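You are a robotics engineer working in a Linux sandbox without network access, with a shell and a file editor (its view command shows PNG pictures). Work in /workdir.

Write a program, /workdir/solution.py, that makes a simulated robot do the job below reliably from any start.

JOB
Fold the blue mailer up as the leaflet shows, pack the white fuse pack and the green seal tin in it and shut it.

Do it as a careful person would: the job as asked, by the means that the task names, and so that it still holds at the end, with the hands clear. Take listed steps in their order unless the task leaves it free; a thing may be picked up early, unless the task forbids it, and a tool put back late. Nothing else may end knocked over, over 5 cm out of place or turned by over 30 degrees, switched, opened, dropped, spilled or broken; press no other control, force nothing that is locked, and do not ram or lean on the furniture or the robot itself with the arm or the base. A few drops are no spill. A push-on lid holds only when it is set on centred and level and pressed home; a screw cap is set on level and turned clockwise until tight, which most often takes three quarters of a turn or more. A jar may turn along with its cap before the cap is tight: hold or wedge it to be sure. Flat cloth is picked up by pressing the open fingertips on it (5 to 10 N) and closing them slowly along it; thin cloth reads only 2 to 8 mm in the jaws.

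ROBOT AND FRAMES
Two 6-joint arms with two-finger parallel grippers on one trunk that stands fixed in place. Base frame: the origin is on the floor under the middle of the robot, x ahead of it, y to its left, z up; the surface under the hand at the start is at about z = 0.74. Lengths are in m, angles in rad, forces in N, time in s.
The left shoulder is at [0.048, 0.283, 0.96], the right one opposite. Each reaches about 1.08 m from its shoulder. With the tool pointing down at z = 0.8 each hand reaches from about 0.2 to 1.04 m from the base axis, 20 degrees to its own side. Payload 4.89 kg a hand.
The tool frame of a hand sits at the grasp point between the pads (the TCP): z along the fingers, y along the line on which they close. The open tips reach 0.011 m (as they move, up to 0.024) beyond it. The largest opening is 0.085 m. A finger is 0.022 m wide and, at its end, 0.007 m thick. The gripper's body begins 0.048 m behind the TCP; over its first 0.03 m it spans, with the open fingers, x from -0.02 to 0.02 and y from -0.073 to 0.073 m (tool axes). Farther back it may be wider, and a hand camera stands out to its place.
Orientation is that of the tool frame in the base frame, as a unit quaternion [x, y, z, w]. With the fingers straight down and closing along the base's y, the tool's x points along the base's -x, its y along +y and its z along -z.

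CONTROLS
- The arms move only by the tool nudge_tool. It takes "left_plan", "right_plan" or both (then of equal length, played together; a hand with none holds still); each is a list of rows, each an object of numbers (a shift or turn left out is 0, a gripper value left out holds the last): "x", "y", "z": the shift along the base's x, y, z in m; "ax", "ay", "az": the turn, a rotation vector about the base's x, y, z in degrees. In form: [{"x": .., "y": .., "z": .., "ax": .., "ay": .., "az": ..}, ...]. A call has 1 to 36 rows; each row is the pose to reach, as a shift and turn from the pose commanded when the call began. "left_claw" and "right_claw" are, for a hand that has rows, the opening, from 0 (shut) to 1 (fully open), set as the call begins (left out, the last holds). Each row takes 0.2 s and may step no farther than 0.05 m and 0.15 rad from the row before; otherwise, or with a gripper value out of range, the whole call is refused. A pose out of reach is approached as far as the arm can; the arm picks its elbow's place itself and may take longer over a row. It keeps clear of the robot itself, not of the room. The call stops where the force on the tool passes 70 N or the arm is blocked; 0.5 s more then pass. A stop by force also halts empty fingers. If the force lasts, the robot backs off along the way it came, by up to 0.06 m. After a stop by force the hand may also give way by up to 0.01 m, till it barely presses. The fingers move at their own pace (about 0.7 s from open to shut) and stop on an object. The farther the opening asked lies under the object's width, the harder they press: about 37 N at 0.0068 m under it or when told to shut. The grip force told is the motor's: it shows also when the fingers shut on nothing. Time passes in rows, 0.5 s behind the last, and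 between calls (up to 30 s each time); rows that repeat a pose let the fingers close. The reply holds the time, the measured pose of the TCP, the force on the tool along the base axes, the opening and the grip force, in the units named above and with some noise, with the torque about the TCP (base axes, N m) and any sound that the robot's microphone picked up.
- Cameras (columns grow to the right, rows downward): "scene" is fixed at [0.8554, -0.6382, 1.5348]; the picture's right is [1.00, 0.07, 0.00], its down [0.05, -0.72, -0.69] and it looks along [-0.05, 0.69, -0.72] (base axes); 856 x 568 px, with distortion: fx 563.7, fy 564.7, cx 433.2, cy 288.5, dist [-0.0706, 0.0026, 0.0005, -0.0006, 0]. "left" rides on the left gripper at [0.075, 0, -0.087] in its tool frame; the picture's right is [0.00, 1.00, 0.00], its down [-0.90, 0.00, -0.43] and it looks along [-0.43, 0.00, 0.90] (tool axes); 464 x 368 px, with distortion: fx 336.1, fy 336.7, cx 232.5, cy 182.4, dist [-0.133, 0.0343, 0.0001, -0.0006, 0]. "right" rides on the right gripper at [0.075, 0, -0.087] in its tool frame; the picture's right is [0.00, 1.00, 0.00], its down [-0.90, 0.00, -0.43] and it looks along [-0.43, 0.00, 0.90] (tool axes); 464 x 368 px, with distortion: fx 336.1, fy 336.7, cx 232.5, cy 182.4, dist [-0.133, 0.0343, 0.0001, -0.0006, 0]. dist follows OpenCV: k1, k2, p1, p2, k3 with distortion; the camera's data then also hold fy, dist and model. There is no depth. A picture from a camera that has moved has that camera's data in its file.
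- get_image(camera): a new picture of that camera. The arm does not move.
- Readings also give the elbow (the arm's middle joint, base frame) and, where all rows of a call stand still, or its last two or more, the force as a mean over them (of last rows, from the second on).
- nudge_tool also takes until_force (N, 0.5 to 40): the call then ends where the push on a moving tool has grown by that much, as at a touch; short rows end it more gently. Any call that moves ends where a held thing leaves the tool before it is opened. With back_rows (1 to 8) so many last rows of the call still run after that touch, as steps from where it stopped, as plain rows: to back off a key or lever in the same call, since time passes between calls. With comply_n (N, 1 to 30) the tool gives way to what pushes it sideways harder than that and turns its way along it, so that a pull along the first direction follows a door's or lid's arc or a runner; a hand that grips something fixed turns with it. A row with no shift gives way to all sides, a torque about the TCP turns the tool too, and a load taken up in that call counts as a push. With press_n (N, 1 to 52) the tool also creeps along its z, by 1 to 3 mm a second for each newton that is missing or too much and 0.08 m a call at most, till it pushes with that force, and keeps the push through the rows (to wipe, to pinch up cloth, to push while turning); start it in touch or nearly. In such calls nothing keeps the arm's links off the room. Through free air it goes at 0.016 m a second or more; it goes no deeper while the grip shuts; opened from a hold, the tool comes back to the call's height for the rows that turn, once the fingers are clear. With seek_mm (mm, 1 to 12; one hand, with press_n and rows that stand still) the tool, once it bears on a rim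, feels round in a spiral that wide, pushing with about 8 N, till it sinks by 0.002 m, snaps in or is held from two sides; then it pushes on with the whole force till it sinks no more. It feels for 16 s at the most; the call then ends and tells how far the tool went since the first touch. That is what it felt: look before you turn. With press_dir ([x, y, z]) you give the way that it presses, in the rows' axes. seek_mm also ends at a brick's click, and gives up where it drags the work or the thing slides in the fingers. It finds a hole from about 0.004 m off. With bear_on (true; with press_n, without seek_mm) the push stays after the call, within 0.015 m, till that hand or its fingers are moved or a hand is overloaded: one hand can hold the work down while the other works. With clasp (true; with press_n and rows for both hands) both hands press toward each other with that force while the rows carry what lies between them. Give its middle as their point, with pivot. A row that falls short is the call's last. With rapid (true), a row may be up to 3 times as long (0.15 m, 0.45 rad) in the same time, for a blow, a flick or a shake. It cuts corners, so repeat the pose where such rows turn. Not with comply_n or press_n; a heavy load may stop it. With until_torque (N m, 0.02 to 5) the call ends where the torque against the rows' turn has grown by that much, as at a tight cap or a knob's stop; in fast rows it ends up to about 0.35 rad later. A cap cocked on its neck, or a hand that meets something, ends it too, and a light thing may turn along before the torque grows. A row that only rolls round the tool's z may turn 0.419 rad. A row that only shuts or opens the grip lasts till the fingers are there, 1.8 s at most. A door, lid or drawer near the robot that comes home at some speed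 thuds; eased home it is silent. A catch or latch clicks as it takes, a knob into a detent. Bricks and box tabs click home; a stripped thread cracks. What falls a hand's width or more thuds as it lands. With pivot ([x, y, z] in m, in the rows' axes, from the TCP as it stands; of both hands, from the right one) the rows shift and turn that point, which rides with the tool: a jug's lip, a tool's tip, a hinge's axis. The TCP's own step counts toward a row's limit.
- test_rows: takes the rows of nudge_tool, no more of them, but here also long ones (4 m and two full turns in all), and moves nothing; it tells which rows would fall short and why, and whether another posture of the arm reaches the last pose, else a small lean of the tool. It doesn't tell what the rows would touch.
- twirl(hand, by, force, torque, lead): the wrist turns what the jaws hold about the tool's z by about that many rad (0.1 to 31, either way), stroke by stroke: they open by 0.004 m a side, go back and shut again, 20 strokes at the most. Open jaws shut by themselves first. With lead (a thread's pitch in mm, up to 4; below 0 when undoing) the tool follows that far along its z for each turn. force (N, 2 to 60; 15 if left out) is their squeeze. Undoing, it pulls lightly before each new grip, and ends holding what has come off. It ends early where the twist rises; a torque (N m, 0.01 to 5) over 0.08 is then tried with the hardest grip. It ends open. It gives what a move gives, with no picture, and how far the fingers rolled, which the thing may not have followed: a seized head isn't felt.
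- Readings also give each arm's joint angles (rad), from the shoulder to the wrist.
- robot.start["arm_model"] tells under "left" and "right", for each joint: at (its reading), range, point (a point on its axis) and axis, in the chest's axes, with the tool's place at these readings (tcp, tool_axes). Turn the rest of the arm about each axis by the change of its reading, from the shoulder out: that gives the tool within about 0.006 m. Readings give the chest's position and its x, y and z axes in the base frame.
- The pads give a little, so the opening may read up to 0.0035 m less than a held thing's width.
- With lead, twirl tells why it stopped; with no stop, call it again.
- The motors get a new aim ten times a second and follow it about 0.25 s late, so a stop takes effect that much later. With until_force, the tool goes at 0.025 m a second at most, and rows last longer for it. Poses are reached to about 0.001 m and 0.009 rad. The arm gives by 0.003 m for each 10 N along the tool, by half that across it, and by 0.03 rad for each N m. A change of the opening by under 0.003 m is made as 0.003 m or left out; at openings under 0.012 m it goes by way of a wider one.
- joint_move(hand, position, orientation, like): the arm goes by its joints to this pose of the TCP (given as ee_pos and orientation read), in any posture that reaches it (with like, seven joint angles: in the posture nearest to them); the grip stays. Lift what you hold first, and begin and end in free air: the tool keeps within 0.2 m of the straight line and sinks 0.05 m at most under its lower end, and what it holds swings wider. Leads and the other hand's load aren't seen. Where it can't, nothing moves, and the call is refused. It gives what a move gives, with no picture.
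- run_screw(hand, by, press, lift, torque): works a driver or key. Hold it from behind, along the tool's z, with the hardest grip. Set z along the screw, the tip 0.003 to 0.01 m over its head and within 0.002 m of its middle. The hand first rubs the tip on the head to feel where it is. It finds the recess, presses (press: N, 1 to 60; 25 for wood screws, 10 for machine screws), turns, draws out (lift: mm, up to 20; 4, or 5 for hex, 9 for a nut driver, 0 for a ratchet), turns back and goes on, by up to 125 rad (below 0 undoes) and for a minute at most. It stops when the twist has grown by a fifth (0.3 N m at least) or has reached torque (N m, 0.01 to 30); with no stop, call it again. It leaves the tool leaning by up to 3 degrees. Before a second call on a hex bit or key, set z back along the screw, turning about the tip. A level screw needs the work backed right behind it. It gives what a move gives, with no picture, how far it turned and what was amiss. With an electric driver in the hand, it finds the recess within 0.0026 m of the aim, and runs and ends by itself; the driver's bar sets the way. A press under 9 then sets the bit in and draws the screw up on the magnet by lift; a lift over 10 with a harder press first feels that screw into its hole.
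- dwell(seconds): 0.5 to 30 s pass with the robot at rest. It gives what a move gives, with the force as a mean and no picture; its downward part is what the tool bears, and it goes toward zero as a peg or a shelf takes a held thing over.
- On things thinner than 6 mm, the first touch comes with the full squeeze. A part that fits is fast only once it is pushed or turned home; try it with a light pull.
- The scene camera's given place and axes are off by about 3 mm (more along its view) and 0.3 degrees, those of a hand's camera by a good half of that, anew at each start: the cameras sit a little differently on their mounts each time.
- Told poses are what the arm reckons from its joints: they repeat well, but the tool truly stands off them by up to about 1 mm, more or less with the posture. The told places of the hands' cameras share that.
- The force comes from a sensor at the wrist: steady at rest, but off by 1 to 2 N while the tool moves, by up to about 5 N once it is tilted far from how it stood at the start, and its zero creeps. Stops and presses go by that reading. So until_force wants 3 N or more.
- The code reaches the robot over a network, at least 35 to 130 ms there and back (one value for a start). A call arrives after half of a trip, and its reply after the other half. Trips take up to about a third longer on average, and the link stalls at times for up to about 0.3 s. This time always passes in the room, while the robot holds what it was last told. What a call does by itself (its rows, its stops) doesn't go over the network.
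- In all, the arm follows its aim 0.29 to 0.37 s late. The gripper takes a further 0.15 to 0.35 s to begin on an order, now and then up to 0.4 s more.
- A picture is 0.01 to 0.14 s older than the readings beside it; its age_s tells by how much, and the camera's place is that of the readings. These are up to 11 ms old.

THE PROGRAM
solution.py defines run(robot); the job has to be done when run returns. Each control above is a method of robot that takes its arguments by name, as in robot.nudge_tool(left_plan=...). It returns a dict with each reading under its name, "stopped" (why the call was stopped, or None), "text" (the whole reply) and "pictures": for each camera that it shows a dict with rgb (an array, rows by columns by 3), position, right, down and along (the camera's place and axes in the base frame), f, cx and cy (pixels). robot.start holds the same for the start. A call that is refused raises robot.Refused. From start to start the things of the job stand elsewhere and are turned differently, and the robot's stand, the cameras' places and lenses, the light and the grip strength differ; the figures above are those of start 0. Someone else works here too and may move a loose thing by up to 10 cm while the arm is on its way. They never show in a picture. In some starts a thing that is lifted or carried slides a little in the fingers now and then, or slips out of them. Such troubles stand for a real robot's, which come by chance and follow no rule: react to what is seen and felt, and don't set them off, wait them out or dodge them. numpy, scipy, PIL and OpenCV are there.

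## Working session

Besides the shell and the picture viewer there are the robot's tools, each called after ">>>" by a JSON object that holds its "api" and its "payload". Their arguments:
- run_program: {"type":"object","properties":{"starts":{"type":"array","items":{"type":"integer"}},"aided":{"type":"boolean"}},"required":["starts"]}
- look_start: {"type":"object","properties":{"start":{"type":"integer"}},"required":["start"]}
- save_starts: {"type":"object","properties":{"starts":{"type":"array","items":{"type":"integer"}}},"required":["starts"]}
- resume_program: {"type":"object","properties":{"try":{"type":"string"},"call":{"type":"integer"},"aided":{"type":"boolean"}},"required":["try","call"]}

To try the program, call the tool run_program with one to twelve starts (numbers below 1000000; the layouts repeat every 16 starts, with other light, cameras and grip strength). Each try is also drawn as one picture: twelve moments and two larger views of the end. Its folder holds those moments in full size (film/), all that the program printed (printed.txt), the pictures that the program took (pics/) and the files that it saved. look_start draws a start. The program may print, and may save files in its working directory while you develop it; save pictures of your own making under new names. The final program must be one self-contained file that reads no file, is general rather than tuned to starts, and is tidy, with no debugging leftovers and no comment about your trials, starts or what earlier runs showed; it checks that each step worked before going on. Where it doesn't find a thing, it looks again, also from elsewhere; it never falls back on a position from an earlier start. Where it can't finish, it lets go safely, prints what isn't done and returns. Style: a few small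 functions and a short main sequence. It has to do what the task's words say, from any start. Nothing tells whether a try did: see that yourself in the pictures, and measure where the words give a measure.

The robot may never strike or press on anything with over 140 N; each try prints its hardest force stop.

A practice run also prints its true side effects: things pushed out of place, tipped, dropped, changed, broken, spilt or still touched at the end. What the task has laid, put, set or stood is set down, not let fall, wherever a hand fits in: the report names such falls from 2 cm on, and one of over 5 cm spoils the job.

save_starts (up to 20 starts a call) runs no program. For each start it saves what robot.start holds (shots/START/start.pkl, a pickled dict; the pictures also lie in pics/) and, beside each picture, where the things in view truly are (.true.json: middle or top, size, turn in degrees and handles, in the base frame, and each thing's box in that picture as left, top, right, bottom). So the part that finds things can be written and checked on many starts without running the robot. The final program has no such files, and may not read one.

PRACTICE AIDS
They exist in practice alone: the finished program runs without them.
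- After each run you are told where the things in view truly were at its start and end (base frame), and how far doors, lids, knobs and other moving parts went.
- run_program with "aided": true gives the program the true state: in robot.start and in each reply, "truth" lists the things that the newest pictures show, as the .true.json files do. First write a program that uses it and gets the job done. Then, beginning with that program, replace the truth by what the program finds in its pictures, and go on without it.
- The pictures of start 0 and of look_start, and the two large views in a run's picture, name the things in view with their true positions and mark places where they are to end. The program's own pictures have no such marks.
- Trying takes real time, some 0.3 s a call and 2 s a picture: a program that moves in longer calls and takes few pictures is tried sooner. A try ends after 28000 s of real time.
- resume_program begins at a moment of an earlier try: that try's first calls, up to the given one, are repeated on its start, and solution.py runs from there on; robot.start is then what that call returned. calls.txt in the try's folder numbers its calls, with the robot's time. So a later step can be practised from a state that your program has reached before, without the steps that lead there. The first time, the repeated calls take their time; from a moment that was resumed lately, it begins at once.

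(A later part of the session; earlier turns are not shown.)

View /workdir/view/m0.png

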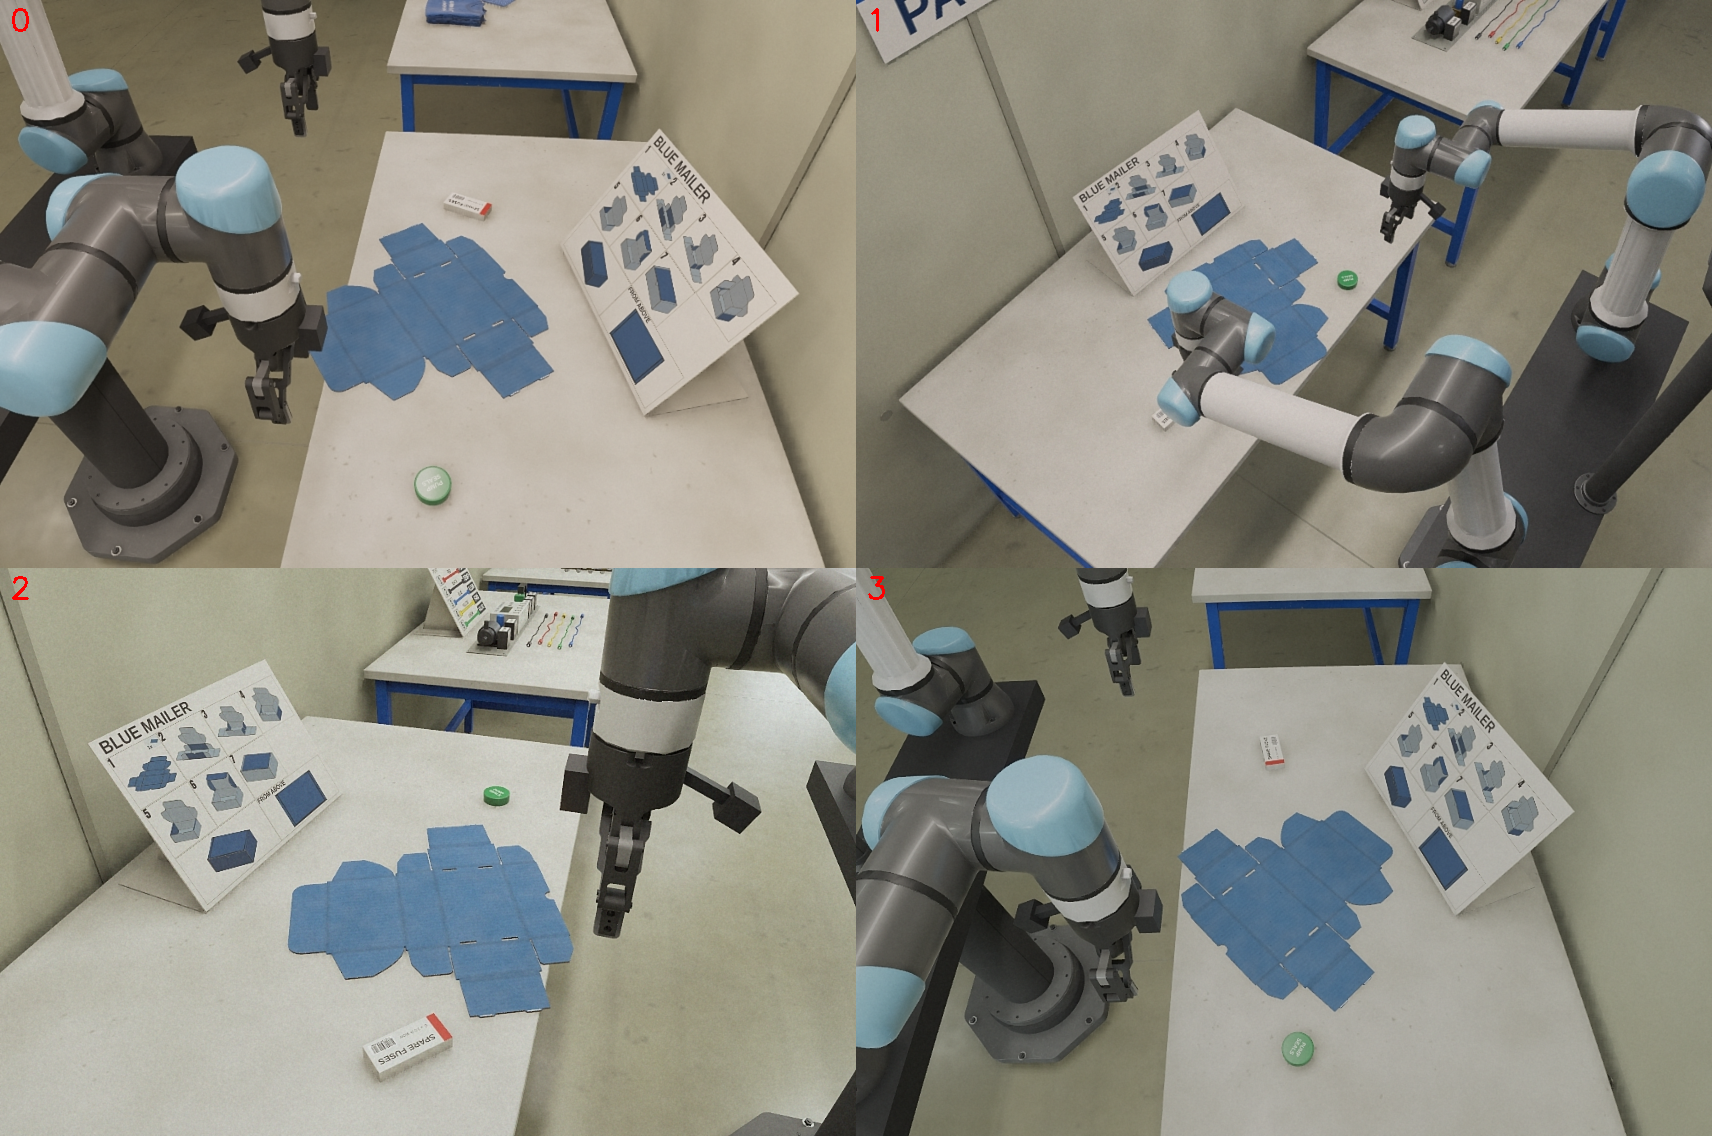

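View /workdir/view/m1.png

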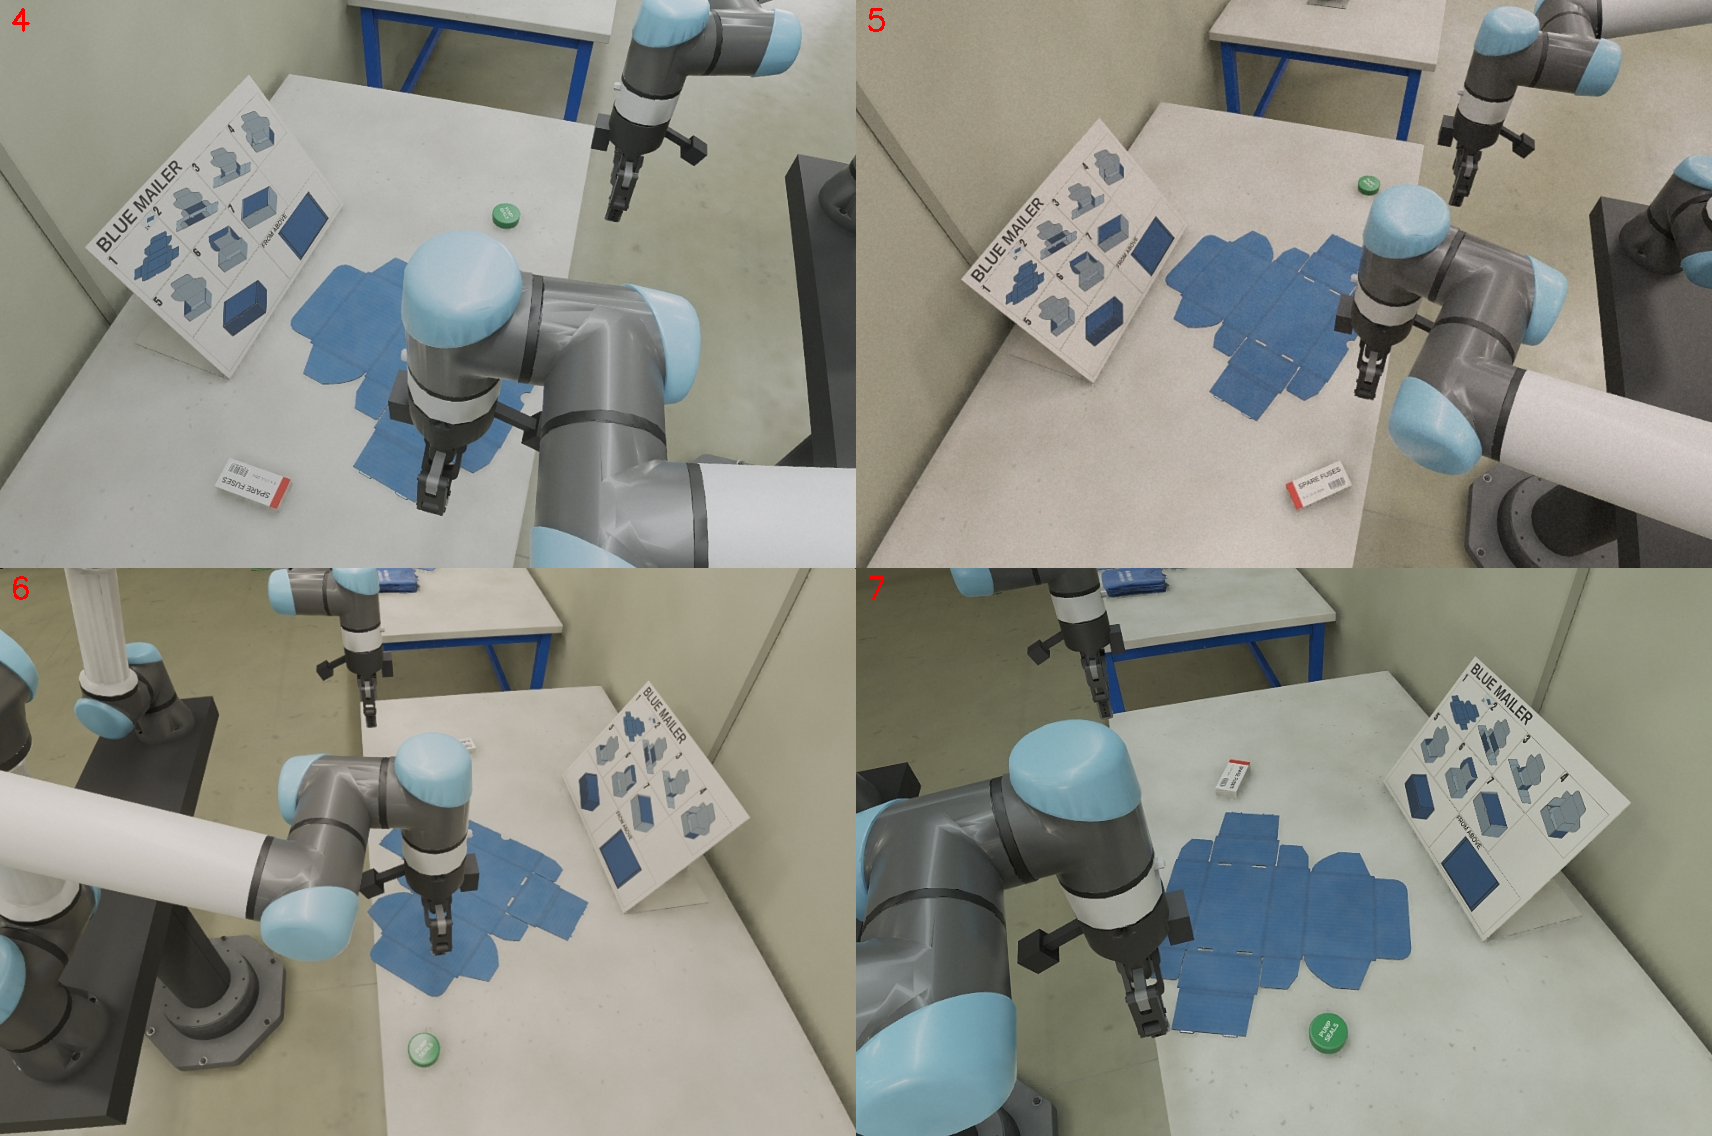

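View /workdir/view/m2.png

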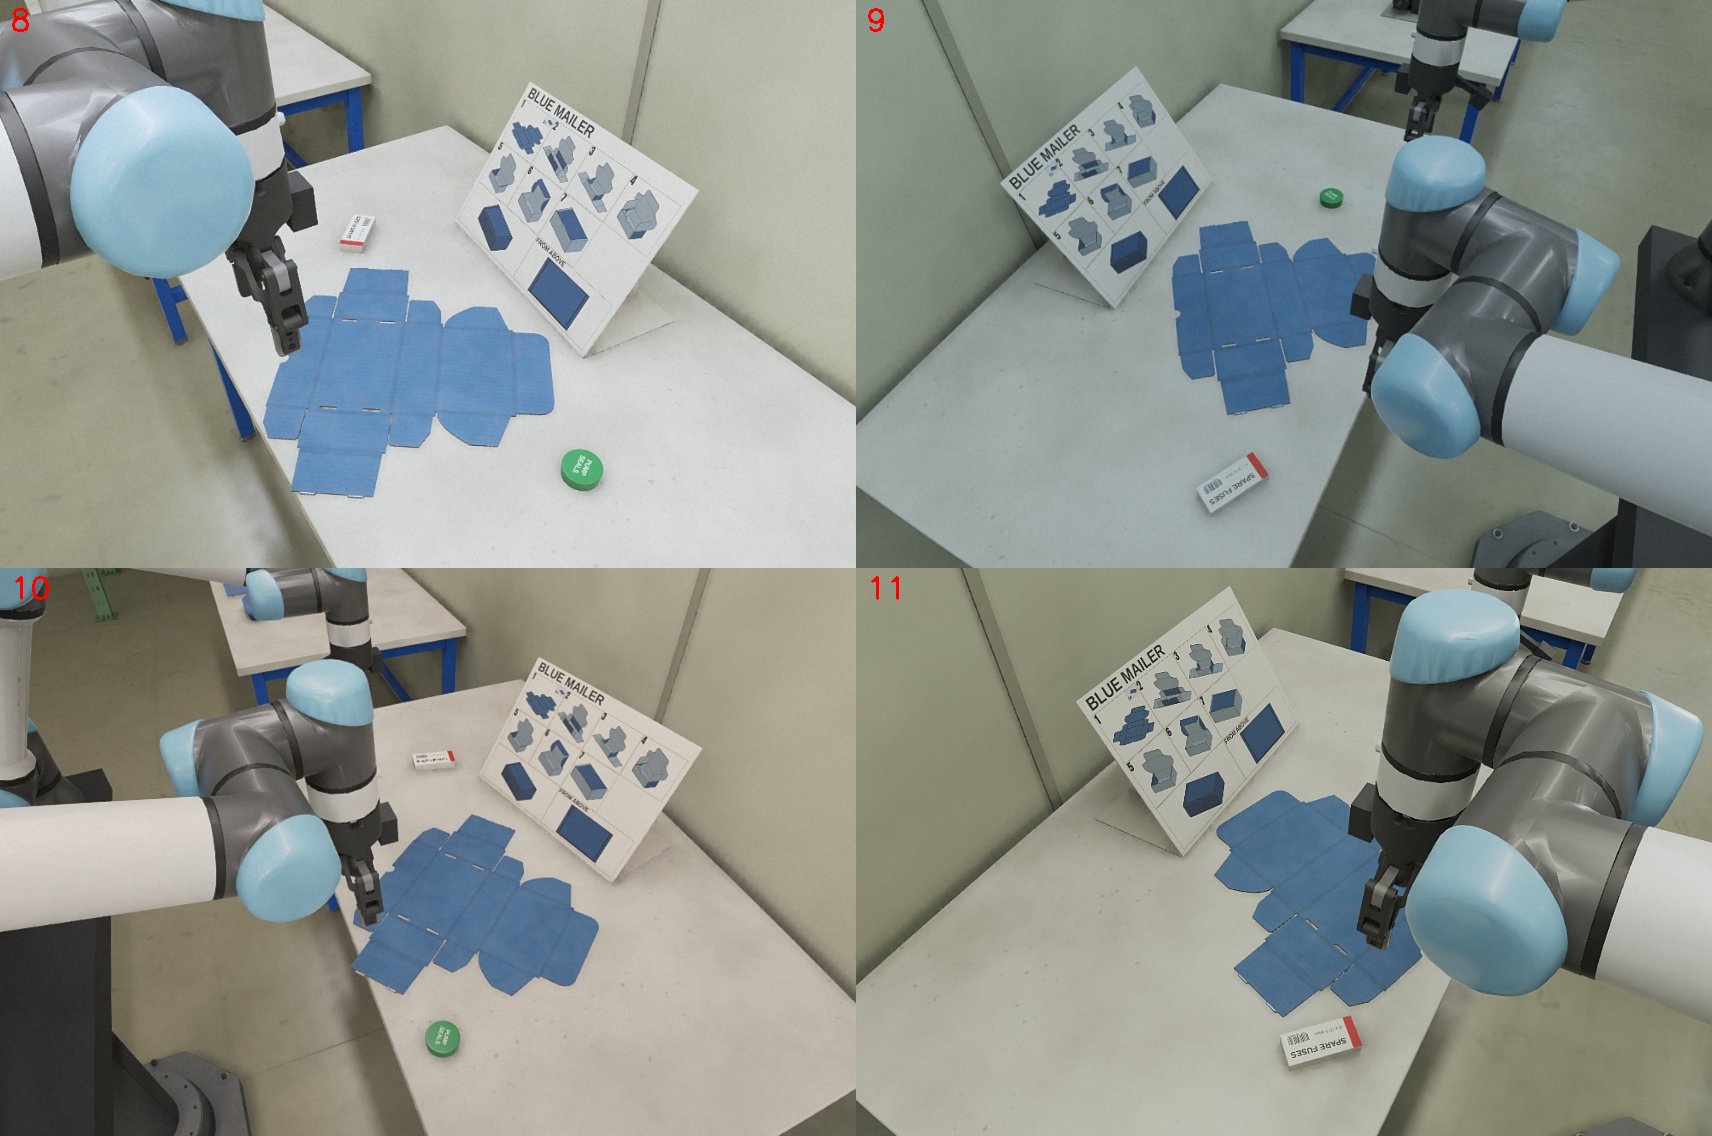

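View /workdir/view/m3.png

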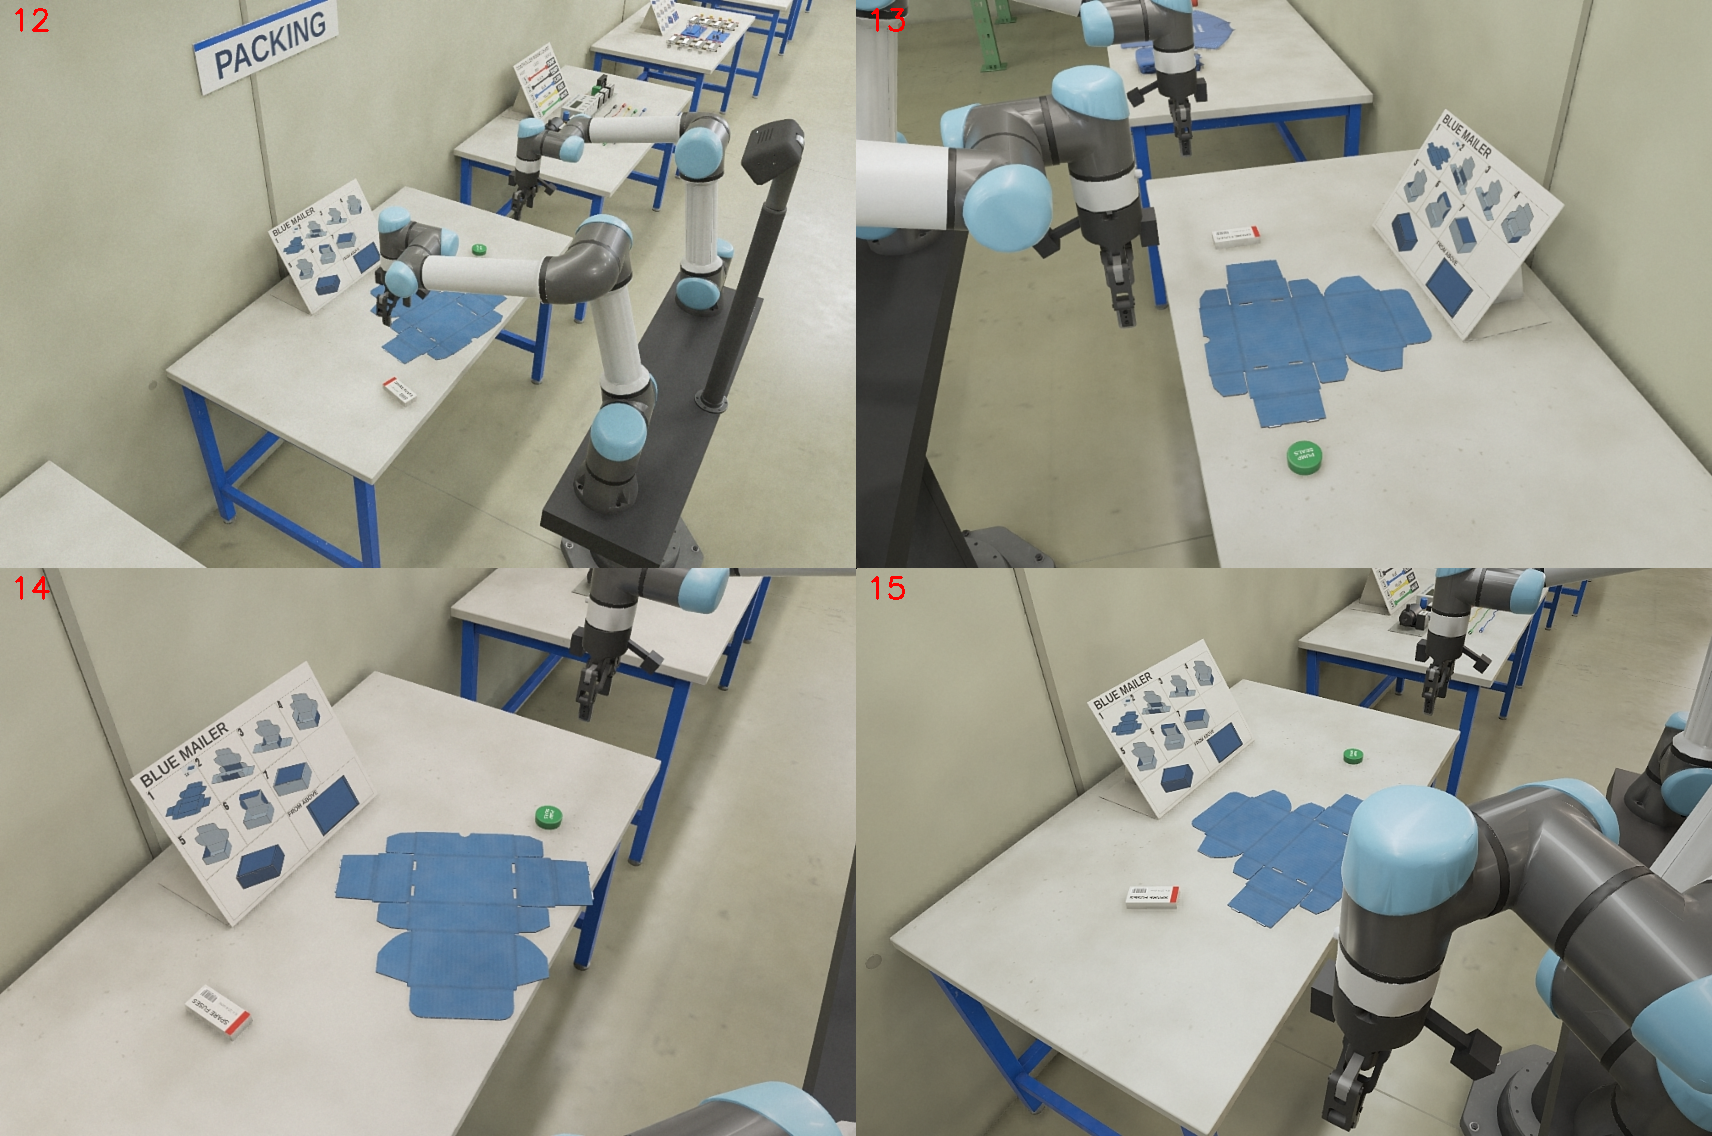

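```bash
cd /workdir; cat > geo.py <<'E'
import json, numpy as np, collections
acc=collections.defaultdict(lambda: collections.defaultdict(list))
for s in range(16):
    T={}
    for c in ['scene','left','right']:
        for t in json.load(open(f'shots/{s}/pics/000_{c}.true.json'))['things']: T[t['name']]=t
    m=T['blue mailer']; a=np.radians(m['yaw']); c=np.array(m['centre'])
    R=np.array([[np.cos(a),np.sin(a),0],[-np.sin(a),np.cos(a),0],[0,0,1]])
    for n,t in T.items():
        if 'mailer' not in n: continue
        for k in ['centre','pivot','top']:
            if k in t: acc[n][k].append(R@(np.array(t[k])-c))
        if 'handles' in t: acc[n]['h'].append(R@(np.array(t['handles'][0])-c))
        if 'axis' in t: acc[n]['axis'].append(R@np.array(t['axis'])/1000)
        if 'shut_open' in t: acc[n]['so']=[np.array(t['shut_open'])/1000]
np.set_printoptions(precision=1,suppress=True)
for n in sorted(acc):
    print(n,len(acc[n].get('centre',[])),{k:str(np.mean(v,0)*1000) for k,v in acc[n].items()})
E
python3 geo.py
cat > solution.py <<'E'
import numpy as np, os, sys
from scipy.spatial.transform import Rotation as Rot
def run(robot):
    print(os.getcwd(), os.listdir('.'), __file__ if '__file__' in globals() else None, os.path.exists('/workdir/geo.py'))
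    print([a for a in dir(robot) if not a.startswith('_')])
    st=robot.start
    def go(hand,p,R,claw=None):
        nonlocal st
        p0=np.array(st[hand+'_ee_pos']); R0=Rot.from_quat(st[hand+'_orientation'])
        d=np.array(p)-p0; rv=(R*R0.inv()).as_rotvec()
        n=int(max(np.linalg.norm(d)/0.04,np.linalg.norm(rv)/0.12))+1
        rows=[dict(zip(['x','y','z','ax','ay','az'],map(float,np.r_[d*k/n,np.degrees(rv)*k/n]))) for k in range(1,n+1)]
        kw={hand+'_plan':rows}
        if claw is not None: kw[hand+'_claw']=claw
        st=robot.nudge_tool(**kw)
        print(st['text']); print(st.keys(), st['pictures'].keys())
    down=Rot.from_quat([0,1,0,0])
    # camera upright toward the leaflet
    go('right',[0.6,-0.4,1.0],down)
    go('left',[0.88,0.08,1.0],Rot.from_euler('y',-30,degrees=True)*down)
    r=robot.get_image(camera='left'); print(r['text'], r.keys())
    go('left',[0.98,0.14,0.98],Rot.from_euler('y',-30,degrees=True)*down)
    r=robot.get_image(camera='left')
    go('left',[0.98,0.0,0.98],Rot.from_euler('y',-30,degrees=True)*down)
    r=robot.get_image(camera='left')
    go('left',[0.75,0.05,1.05],Rot.from_euler('y',20,degrees=True)*down,0.0)
    r=robot.get_image(camera='left')
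    r=robot.get_image(camera='scene')
E
```

```text
blue mailer 16 {'centre': '[0. 0. 0.]'}
blue mailer back wall 12 {'centre': '[-0.  90.4  0. ]', 'pivot': '[-0.1 58.9  0. ]', 'axis': '[1. 0. 0.]', 'so': '[90.  0.]'}
blue mailer front wall 12 {'centre': '[  0.2 -90.5   0. ]', 'pivot': '[  0.2 -59.2   0. ]', 'axis': '[-1. -0.  0.]', 'so': '[90.  0.]'}
blue mailer inside 0 {'top': '[0.1 4.  2. ]'}
blue mailer left back ear 11 {'centre': '[-121.7   88.8    0. ]', 'pivot': '[-95.3  91.1   0. ]', 'h': '[-142.3   84.9    0. ]', 'axis': '[-0.  1.  0.]', 'so': '[90.  0.]'}
blue mailer left front ear 11 {'centre': '[-121.   -89.5    0. ]', 'pivot': '[-94.7 -91.6   0. ]', 'h': '[-141.7  -85.6    0. ]', 'axis': '[-0.  1.  0.]', 'so': '[90.  0.]'}
blue mailer left inner wall 12 {'centre': '[-199.2   -0.6    0. ]', 'pivot': '[-168.3   -0.4    0. ]', 'h': '[-222.4   -0.4    0. ]', 'axis': '[-0.  1.  0.]', 'so': '[90.  0.]'}
blue mailer left lid wing 6 {'centre': '[-110.8  180.1    0. ]', 'pivot': '[-87.4 177.9   0. ]', 'h': '[-133.3  192.4    0. ]', 'axis': '[-0.  1.  0.]', 'so': '[90.  0.]'}
blue mailer left outer wall 13 {'centre': '[-130.1   -0.4    0. ]', 'pivot': '[-98.4  -0.5   0. ]', 'axis': '[-0.  1.  0.]', 'so': '[90.  0.]'}
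blue mailer left wall top 11 {'centre': '[-164.9   -0.6    0. ]', 'pivot': '[-161.4   -0.4    0. ]', 'axis': '[-0.  1.  0.]', 'so': '[90.  0.]'}
blue mailer lid 4 {'centre': '[ -0.2 179.4   0. ]', 'pivot': '[ -0.1 122.1   0. ]', 'axis': '[1. 0. 0.]', 'so': '[90.  0.]'}
blue mailer right back ear 13 {'centre': '[121.1  89.4   0. ]', 'pivot': '[94.9 91.2  0. ]', 'h': '[141.8  85.3   0. ]', 'axis': '[ 0. -1.  0.]', 'so': '[90.  0.]'}
blue mailer right front ear 15 {'centre': '[121.3 -89.    0. ]', 'pivot': '[ 94.9 -91.2   0. ]', 'h': '[142.  -85.1   0. ]', 'axis': '[ 0. -1.  0.]', 'so': '[90.  0.]'}
blue mailer right inner wall 14 {'centre': '[199.    0.2   0. ]', 'pivot': '[168.1   0.2   0. ]', 'h': '[222.3   0.1   0. ]', 'axis': '[ 0. -1.  0.]', 'so': '[90.  0.]'}
blue mailer right lid wing 10 {'centre': '[110.4 180.1   0. ]', 'pivot': '[ 86.8 177.8   0. ]', 'h': '[132.9 192.2   0. ]', 'axis': '[ 0. -1.  0.]', 'so': '[90.  0.]'}
blue mailer right outer wall 15 {'centre': '[130.1   0.2   0. ]', 'pivot': '[98.3  0.1  0. ]', 'axis': '[ 0. -1.  0.]', 'so': '[90.  0.]'}
blue mailer right wall top 14 {'centre': '[164.9   0.1   0. ]', 'pivot': '[161.3   0.2   0. ]', 'axis': '[ 0. -1.  0.]', 'so': '[90.  0.]'}
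blue mailer tuck flap 4 {'centre': '[ -0.3 264.6   0. ]', 'pivot': '[ -0.2 236.7   0. ]', 'h': '[ -0.4 284.8   0. ]', 'axis': '[1. 0. 0.]', 'so': '[90.  0.]'}
```

>>> {"api": "run_program", "payload": {"starts": [0], "aided": true}}

```text
start 0: the program ran to its end; ended at 11 s after 10 calls; force stops 0; side effects: none; picture: runs/002_start0/film.png
truly, at the start (base frame, m): blue mailer middle [0.848, 0.099, 0.741], turned 125.0 degrees; white fuse pack middle [0.86, 0.373, 0.749], turned 157.0 degrees; blue mailer inside top [0.844, 0.097, 0.743], turned 125.0 degrees; green seal tin middle [0.828, -0.282, 0.749], turned -148.0 degrees; blue mailer left lid wing middle [0.762, -0.094, 0.741], turned to 0.0 degrees (shut 90.0, open 0.0); blue mailer tuck flap middle [0.63, -0.051, 0.741], turned to -0.0 degrees (shut 90.0, open 0.0); blue mailer right back ear middle [0.706, 0.148, 0.741], turned to 0.0 degrees (shut 90.0, open 0.0); blue mailer right inner wall middle [0.735, 0.263, 0.741], turned to 0.0 degrees (shut 90.0, open 0.0); blue mailer right lid wing middle [0.637, 0.088, 0.741], turned to 0.0 degrees (shut 90.0, open 0.0); blue mailer right wall top middle [0.754, 0.235, 0.741], turned to 0.0 degrees (shut 90.0, open 0.0); blue mailer right outer wall middle [0.774, 0.206, 0.741], turned to -0.0 degrees (shut 90.0, open 0.0); blue mailer lid middle [0.7, -0.003, 0.741], turned to -0.0 degrees (shut 90.0, open 0.0); blue mailer left back ear middle [0.843, -0.052, 0.741], turned to 0.0 degrees (shut 90.0, open 0.0); blue mailer back wall middle [0.773, 0.047, 0.741], turned to -0.0 degrees (shut 90.0, open 0.0); blue mailer right front ear middle [0.853, 0.249, 0.741], turned to -0.0 degrees (shut 90.0, open 0.0); blue mailer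 left inner wall middle [0.961, -0.065, 0.741], turned to 0.0 degrees (shut 90.0, open 0.0)
truly, at the end (base frame, m): blue mailer middle [0.848, 0.099, 0.741], turned 125.0 degrees; white fuse pack middle [0.86, 0.373, 0.749], turned 157.0 degrees; blue mailer inside top [0.844, 0.097, 0.743], turned 125.0 degrees; green seal tin middle [0.828, -0.282, 0.749], turned -148.0 degrees; blue mailer back wall middle [0.773, 0.047, 0.741], turned to -0.0 degrees (shut 90.0, open 0.0); blue mailer left back ear middle [0.843, -0.052, 0.741], turned to 0.0 degrees (shut 90.0, open 0.0); blue mailer left outer wall middle [0.921, -0.008, 0.741], turned to -0.0 degrees (shut 90.0, open 0.0); blue mailer lid middle [0.7, -0.003, 0.741], turned to -0.0 degrees (shut 90.0, open 0.0); blue mailer left wall top middle [0.941, -0.037, 0.741], turned to 0.0 degrees (shut 90.0, open 0.0); blue mailer front wall middle [0.922, 0.15, 0.741], turned to 0.0 degrees (shut 90.0, open 0.0); blue mailer left lid wing middle [0.762, -0.094, 0.741], turned to 0.0 degrees (shut 90.0, open 0.0); blue mailer right back ear middle [0.706, 0.148, 0.741], turned to 0.0 degrees (shut 90.0, open 0.0); blue mailer left front ear middle [0.99, 0.049, 0.741], turned to -0.0 degrees (shut 90.0, open 0.0); blue mailer left inner wall middle [0.961, -0.065, 0.741], turned to 0.0 degrees (shut 90.0, open 0.0); blue mailer right outer wall middle [0.774, 0.206, 0.741], turned to -0.0 degrees (shut 90.0, open 0.0); blue mailer right lid wing middle [0.637, 0.088, 0.741], turned to 0.0 degrees (shut 90.0, open 0.0)
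truly, parts that move: blue mailer left lid wing turns from 90 (shut) to 0 (open) degrees: 0 at the start, 0 to 0 on the way, 0 at the end; blue mailer tuck flap turns from 90 (shut) to 0 (open) degrees: -0 at the start, -0 to -0 on the way, -0 at the end; blue mailer right back ear turns from 90 (shut) to 0 (open) degrees: 0 at the start, 0 to 0 on the way, 0 at the end; blue mailer right inner wall turns from 90 (shut) to 0 (open) degrees: 0 at the start, 0 to 0 on the way, 0 at the end; blue mailer right lid wing turns from 90 (shut) to 0 (open) degrees: 0 at the start, 0 to 0 on the way, 0 at the end; blue mailer right wall top turns from 90 (shut) to 0 (open) degrees: 0 at the start, 0 to 0 on the way, 0 at the end; blue mailer right outer wall turns from 90 (shut) to 0 (open) degrees: -0 at the start, -0 to -0 on the way, -0 at the end; blue mailer lid turns from 90 (shut) to 0 (open) degrees: -0 at the start, -0 to -0 on the way, -0 at the end
 shoulder); short by 0.013 m and 0.0 rad)
right_ee_pos: [0.5994, -0.3999, 1.0001]
right_orientation: [-0.001, 1.0, -0.001, 0.0]
right_contact_force: [-0.3, 0.1, 0.1]
right_moment: [-0.01, -0.02, 0.01]
right_grip_width: 0.0853
right_finger_force: 0.1
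right_joint angles: [-0.213, 0.133, 0.0, 1.801, 1.934, 1.573, -0.215]
right_elbow: [0.1169, -0.4251, 1.3811]
left joints allow a turn about the tool's z of: [3.316, -2.793]
chest position: [0.0001, -0.0001, 0.96]
chest axes: [[1.0, 0.0, 0.0], [0.0, 1.0, 0.0], [0.0, 0.0, 1.0]]
dict_keys(['stopped', 'text', 'clock', 'left_ee_pos', 'left_orientation', 'left_contact_force', 'left_moment', 'left_grip_width', 'left_finger_force', 'left_joint angles', 'left_elbow', 'left hand out of reach, approached as far as the arm can', 'right_ee_pos', 'right_orientation', 'right_contact_force', 'right_moment', 'right_grip_width', 'right_finger_force', 'right_joint angles', 'right_elbow', "left joints allow a turn about the tool's z of", 'chest position', 'chest axes', 'truth', 'pictures']) dict_keys([])
clock: 10.9
left_ee_pos: [0.8253, 0.0388, 1.0261]
left_orientation: [0.0, 1.0, -0.002, -0.025]
left_contact_force: [0.6, 0.0, -0.2]
left_moment: [-0.01, 0.09, 0.0]
left_grip_width: 0.0
left_finger_force: 29.4
left_joint angles: [0.3, 1.157, 0.0, 0.045, 1.157, 1.553, 0.3]
left_elbow: [0.43, 0.2978, 1.1311]
left hand out of reach, approached as far as the arm can: row 6 (row 6: joint 3 at its end (1 is at the shoulder); short by 0.019 m and 0.07 rad)
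right_ee_pos: [0.5996, -0.3999, 1.0]
right_orientation: [-0.001, 1.0, -0.001, 0.0]
right_contact_force: [-0.1, 0.0, -0.1]
right_moment: [-0.01, 0.01, 0.01]
right_grip_width: 0.0853
right_finger_force: 0.1
right_joint angles: [-0.213, 0.134, 0.0, 1.799, 1.936, 1.573, -0.215]
right_elbow: [0.1169, -0.4251, 1.3811]
left joints allow a turn about the tool's z of: [3.316, -2.618]
chest position: [0.0001, -0.0001, 0.96]
chest axes: [[1.0, 0.0, 0.0], [0.0, 1.0, 0.0], [0.0, 0.0, 1.0]]
dict_keys(['stopped', 'text', 'clock', 'left_ee_pos', 'left_orientation', 'left_contact_force', 'left_moment', 'left_grip_width', 'left_finger_force', 'left_joint angles', 'left_elbow', 'left hand out of reach, approached as far as the arm can', 'right_ee_pos', 'right_orientation', 'right_contact_force', 'right_moment', 'right_grip_width', 'right_finger_force', 'right_joint angles', 'right_elbow', "left joints allow a turn about the tool's z of", 'chest position', 'chest axes', 'truth', 'pictures']) dict_keys([])
```

```bash
cd /workdir; ls -R runs/002_start0; cat runs/002_start0/calls.txt; head -c 2500 runs/002_start0/printed.txt; grep -n "out of reach" runs/002_start0/printed.txt | cut -c1-250 | grep -v dict_keys
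```

```text
runs/002_start0:
calls.txt
film
film.png
pics
printed.txt
solution.py

runs/002_start0/film:
00_0s.png
01_0s.png
02_6s.png
03_6s.png
04_6s.png
05_11s.png
06_11s.png
07_11s.png
08_11s.png
09_11s.png
10_11s.png
11_11s.png

runs/002_start0/pics:
000_left.json
000_left.png
000_right.json
000_right.png
000_scene.json
000_scene.png
003_left.json
003_left.png
006_left.json
006_left.png
008_left.json
008_left.png
011_left.json
011_left.png
012_scene.json
012_scene.png
1 1.7 s nudge_tool
2 4.2 s nudge_tool
3 4.2 s get_image
4 5.6 s nudge_tool
5 5.6 s get_image
6 8.1 s nudge_tool
7 8.1 s get_image
8 10.9 s nudge_tool
9 11.0 s get_image
10 11.0 s get_image
/workdir/runs/002_start0 ['.link', 'solution.py', 'printed.txt', 'pics'] solution.py True
['Refused', 'start']
clock: 1.7
left_ee_pos: [0.5682, 0.2412, 1.0371]
left_orientation: [0.0, 1.0, 0.0, 0.0]
left_contact_force: [0.7, 0.1, -0.1]
left_moment: [-0.01, 0.08, 0.0]
left_grip_width: 0.0853
left_finger_force: 0.2
left_joint angles: [0.087, 0.103, 0.0, 1.735, 1.838, 1.571, 0.087]
left_elbow: [0.1029, 0.409, 1.383]
right_ee_pos: [0.5997, -0.3999, 1.0]
right_orientation: [-0.001, 1.0, 0.0, 0.001]
right_contact_force: [0.0, 0.5, 0.0]
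right_moment: [-0.08, 0.02, 0.02]
right_grip_width: 0.0853
right_finger_force: 0.1
right_joint angles: [-0.213, 0.133, 0.0, 1.801, 1.936, 1.571, -0.215]
right_elbow: [0.1169, -0.4251, 1.3811]
right joints allow a turn about the tool's z of: [3.142, -2.793]
chest position: [0.0001, -0.0001, 0.96]
chest axes: [[1.0, -0.0001, 0.0], [0.0001, 1.0, -0.0001], [0.0, 0.0001, 1.0]]
dict_keys(['stopped', 'text', 'clock', 'left_ee_pos', 'left_orientation', 'left_contact_force', 'left_moment', 'left_grip_width', 'left_finger_force', 'left_joint angles', 'left_elbow', 'right_ee_pos', 'right_orientation', 'right_contact_force', 'right_moment', 'right_grip_width', 'right_finger_force', 'right_joint angles', 'right_elbow', "right joints allow a turn about the tool's z of", 'chest position', 'chest axes', 'truth', 'pictures']) dict_keys([])
clock: 4.2
left_ee_pos: [0.8793, 0.0801, 1.0002]
left_orientation: [0.001, 0.967, 0.001, 0.255]
left_contact_force: [0.3, 0.7, -0.6]
left_moment: [-0.09, 0.01, -0.08]
left_grip_width: 0.0853
left_finger_force: 0.0
left_joint angles: [0.279, 0.782, 0.0, 1.044, 2.325, 1.709, 0.243]
left_elbow: [0.3462, 0.3311, 1.2619]
right_ee_pos: [0.5995, -0.4002, 1.0]
right_orientation: [-0.001, 1.0, -0.001, 0.001]
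right_contact_force: [-0.2, 0.0, 0.4]
right_moment: [-0.01, -0.02, 0.01]
right_grip_width: 0.0853
right_finger_force: 0.1
right_joint angles: [-0.213, 0.133, 0.0, 1.801, 1.936, 1.573, -0.215]
right_elbow: [0.1169, -0.4251, 1.3811]
left joints allow a turn about the tool's z of: [3.316, -2.793]
chest position: [0.0001, -0.0002, 0.96]
chest axes: [[1.0, -0.0001, 0.0], [0.0001, 1.0, 0.0], [0.0, 0.0, 1.0]]
dict_keys(['stopped', 'text', 'clock', 'left_ee_pos', 'left_orientation', 'left_contact_force', 'left_moment', 'left_grip_width', 'left_finger_force', 'left_joint angles', 'left_elbow', 'right_ee_pos', 'right_orientation', 'right_contact_force', 'right_moment', 'right_grip_width', 'right_finger_force', 'right_joint ang76:left hand out of reach, approached as far as the arm can: row 4 (row 4: joint 3 at its end (1 is at the shoulder); short by 0.013 m and 0.0 rad)
98:left hand out of reach, approached as far as the arm can: row 6 (row 6: joint 3 at its end (1 is at the shoulder); short by 0.019 m and 0.07 rad)
```

View /workdir/runs/002_start0/film.png

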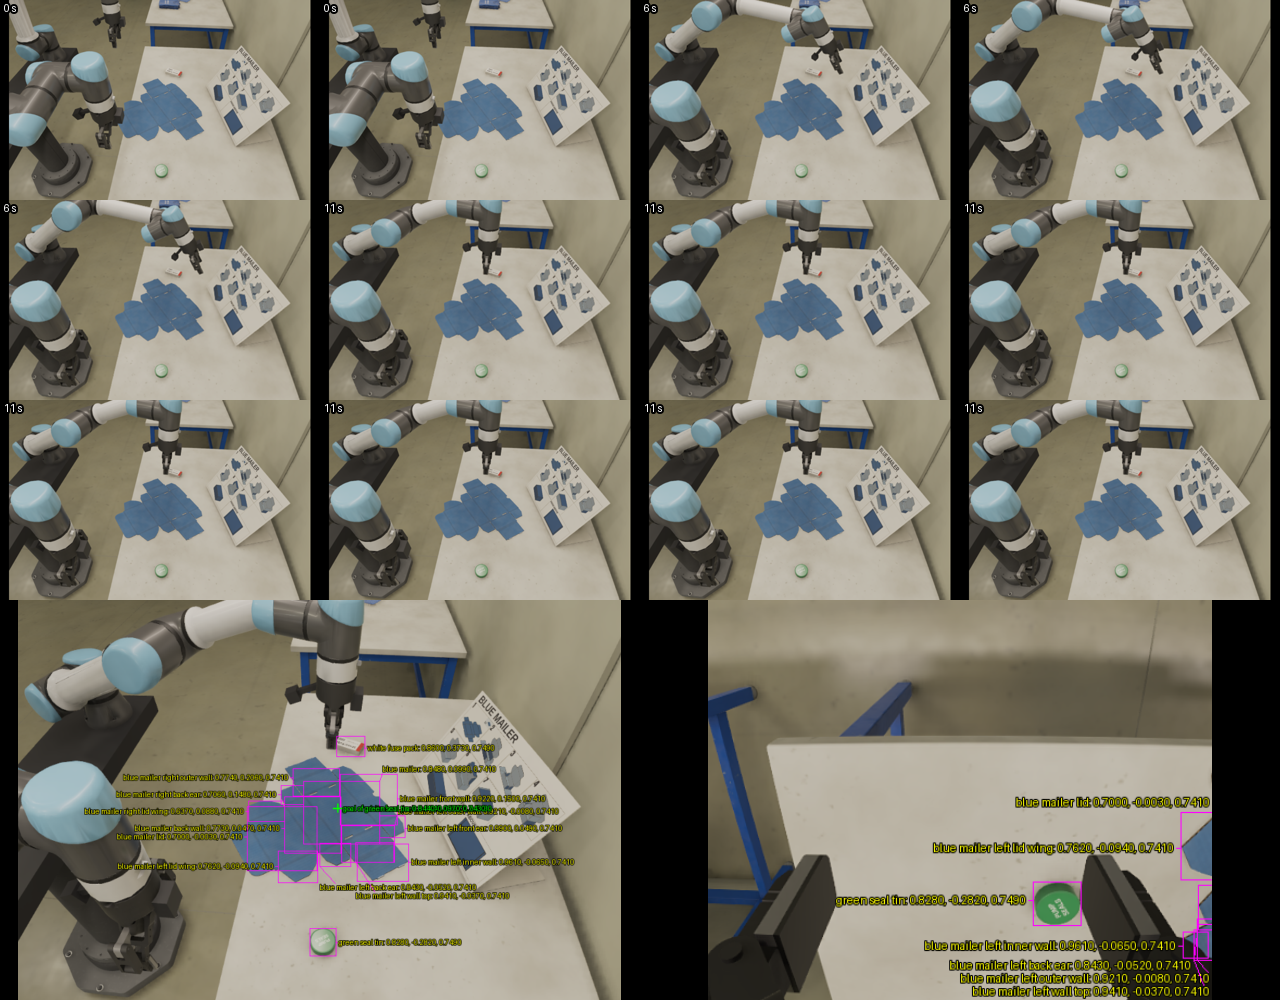

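```bash
cd /workdir; python3 -c "
import cv2, numpy as np
ims=[cv2.resize(cv2.rotate(cv2.imread(f'runs/002_start0/pics/{n}_left.png'),cv2.ROTATE_180),None,fx=2,fy=2,interpolation=cv2.INTER_CUBIC) for n in ['003','006','008','011']]
cv2.imwrite('view/a.png',np.vstack([np.hstack(ims[:2]),np.hstack(ims[2:])]))"
```

```text
(no output)
```

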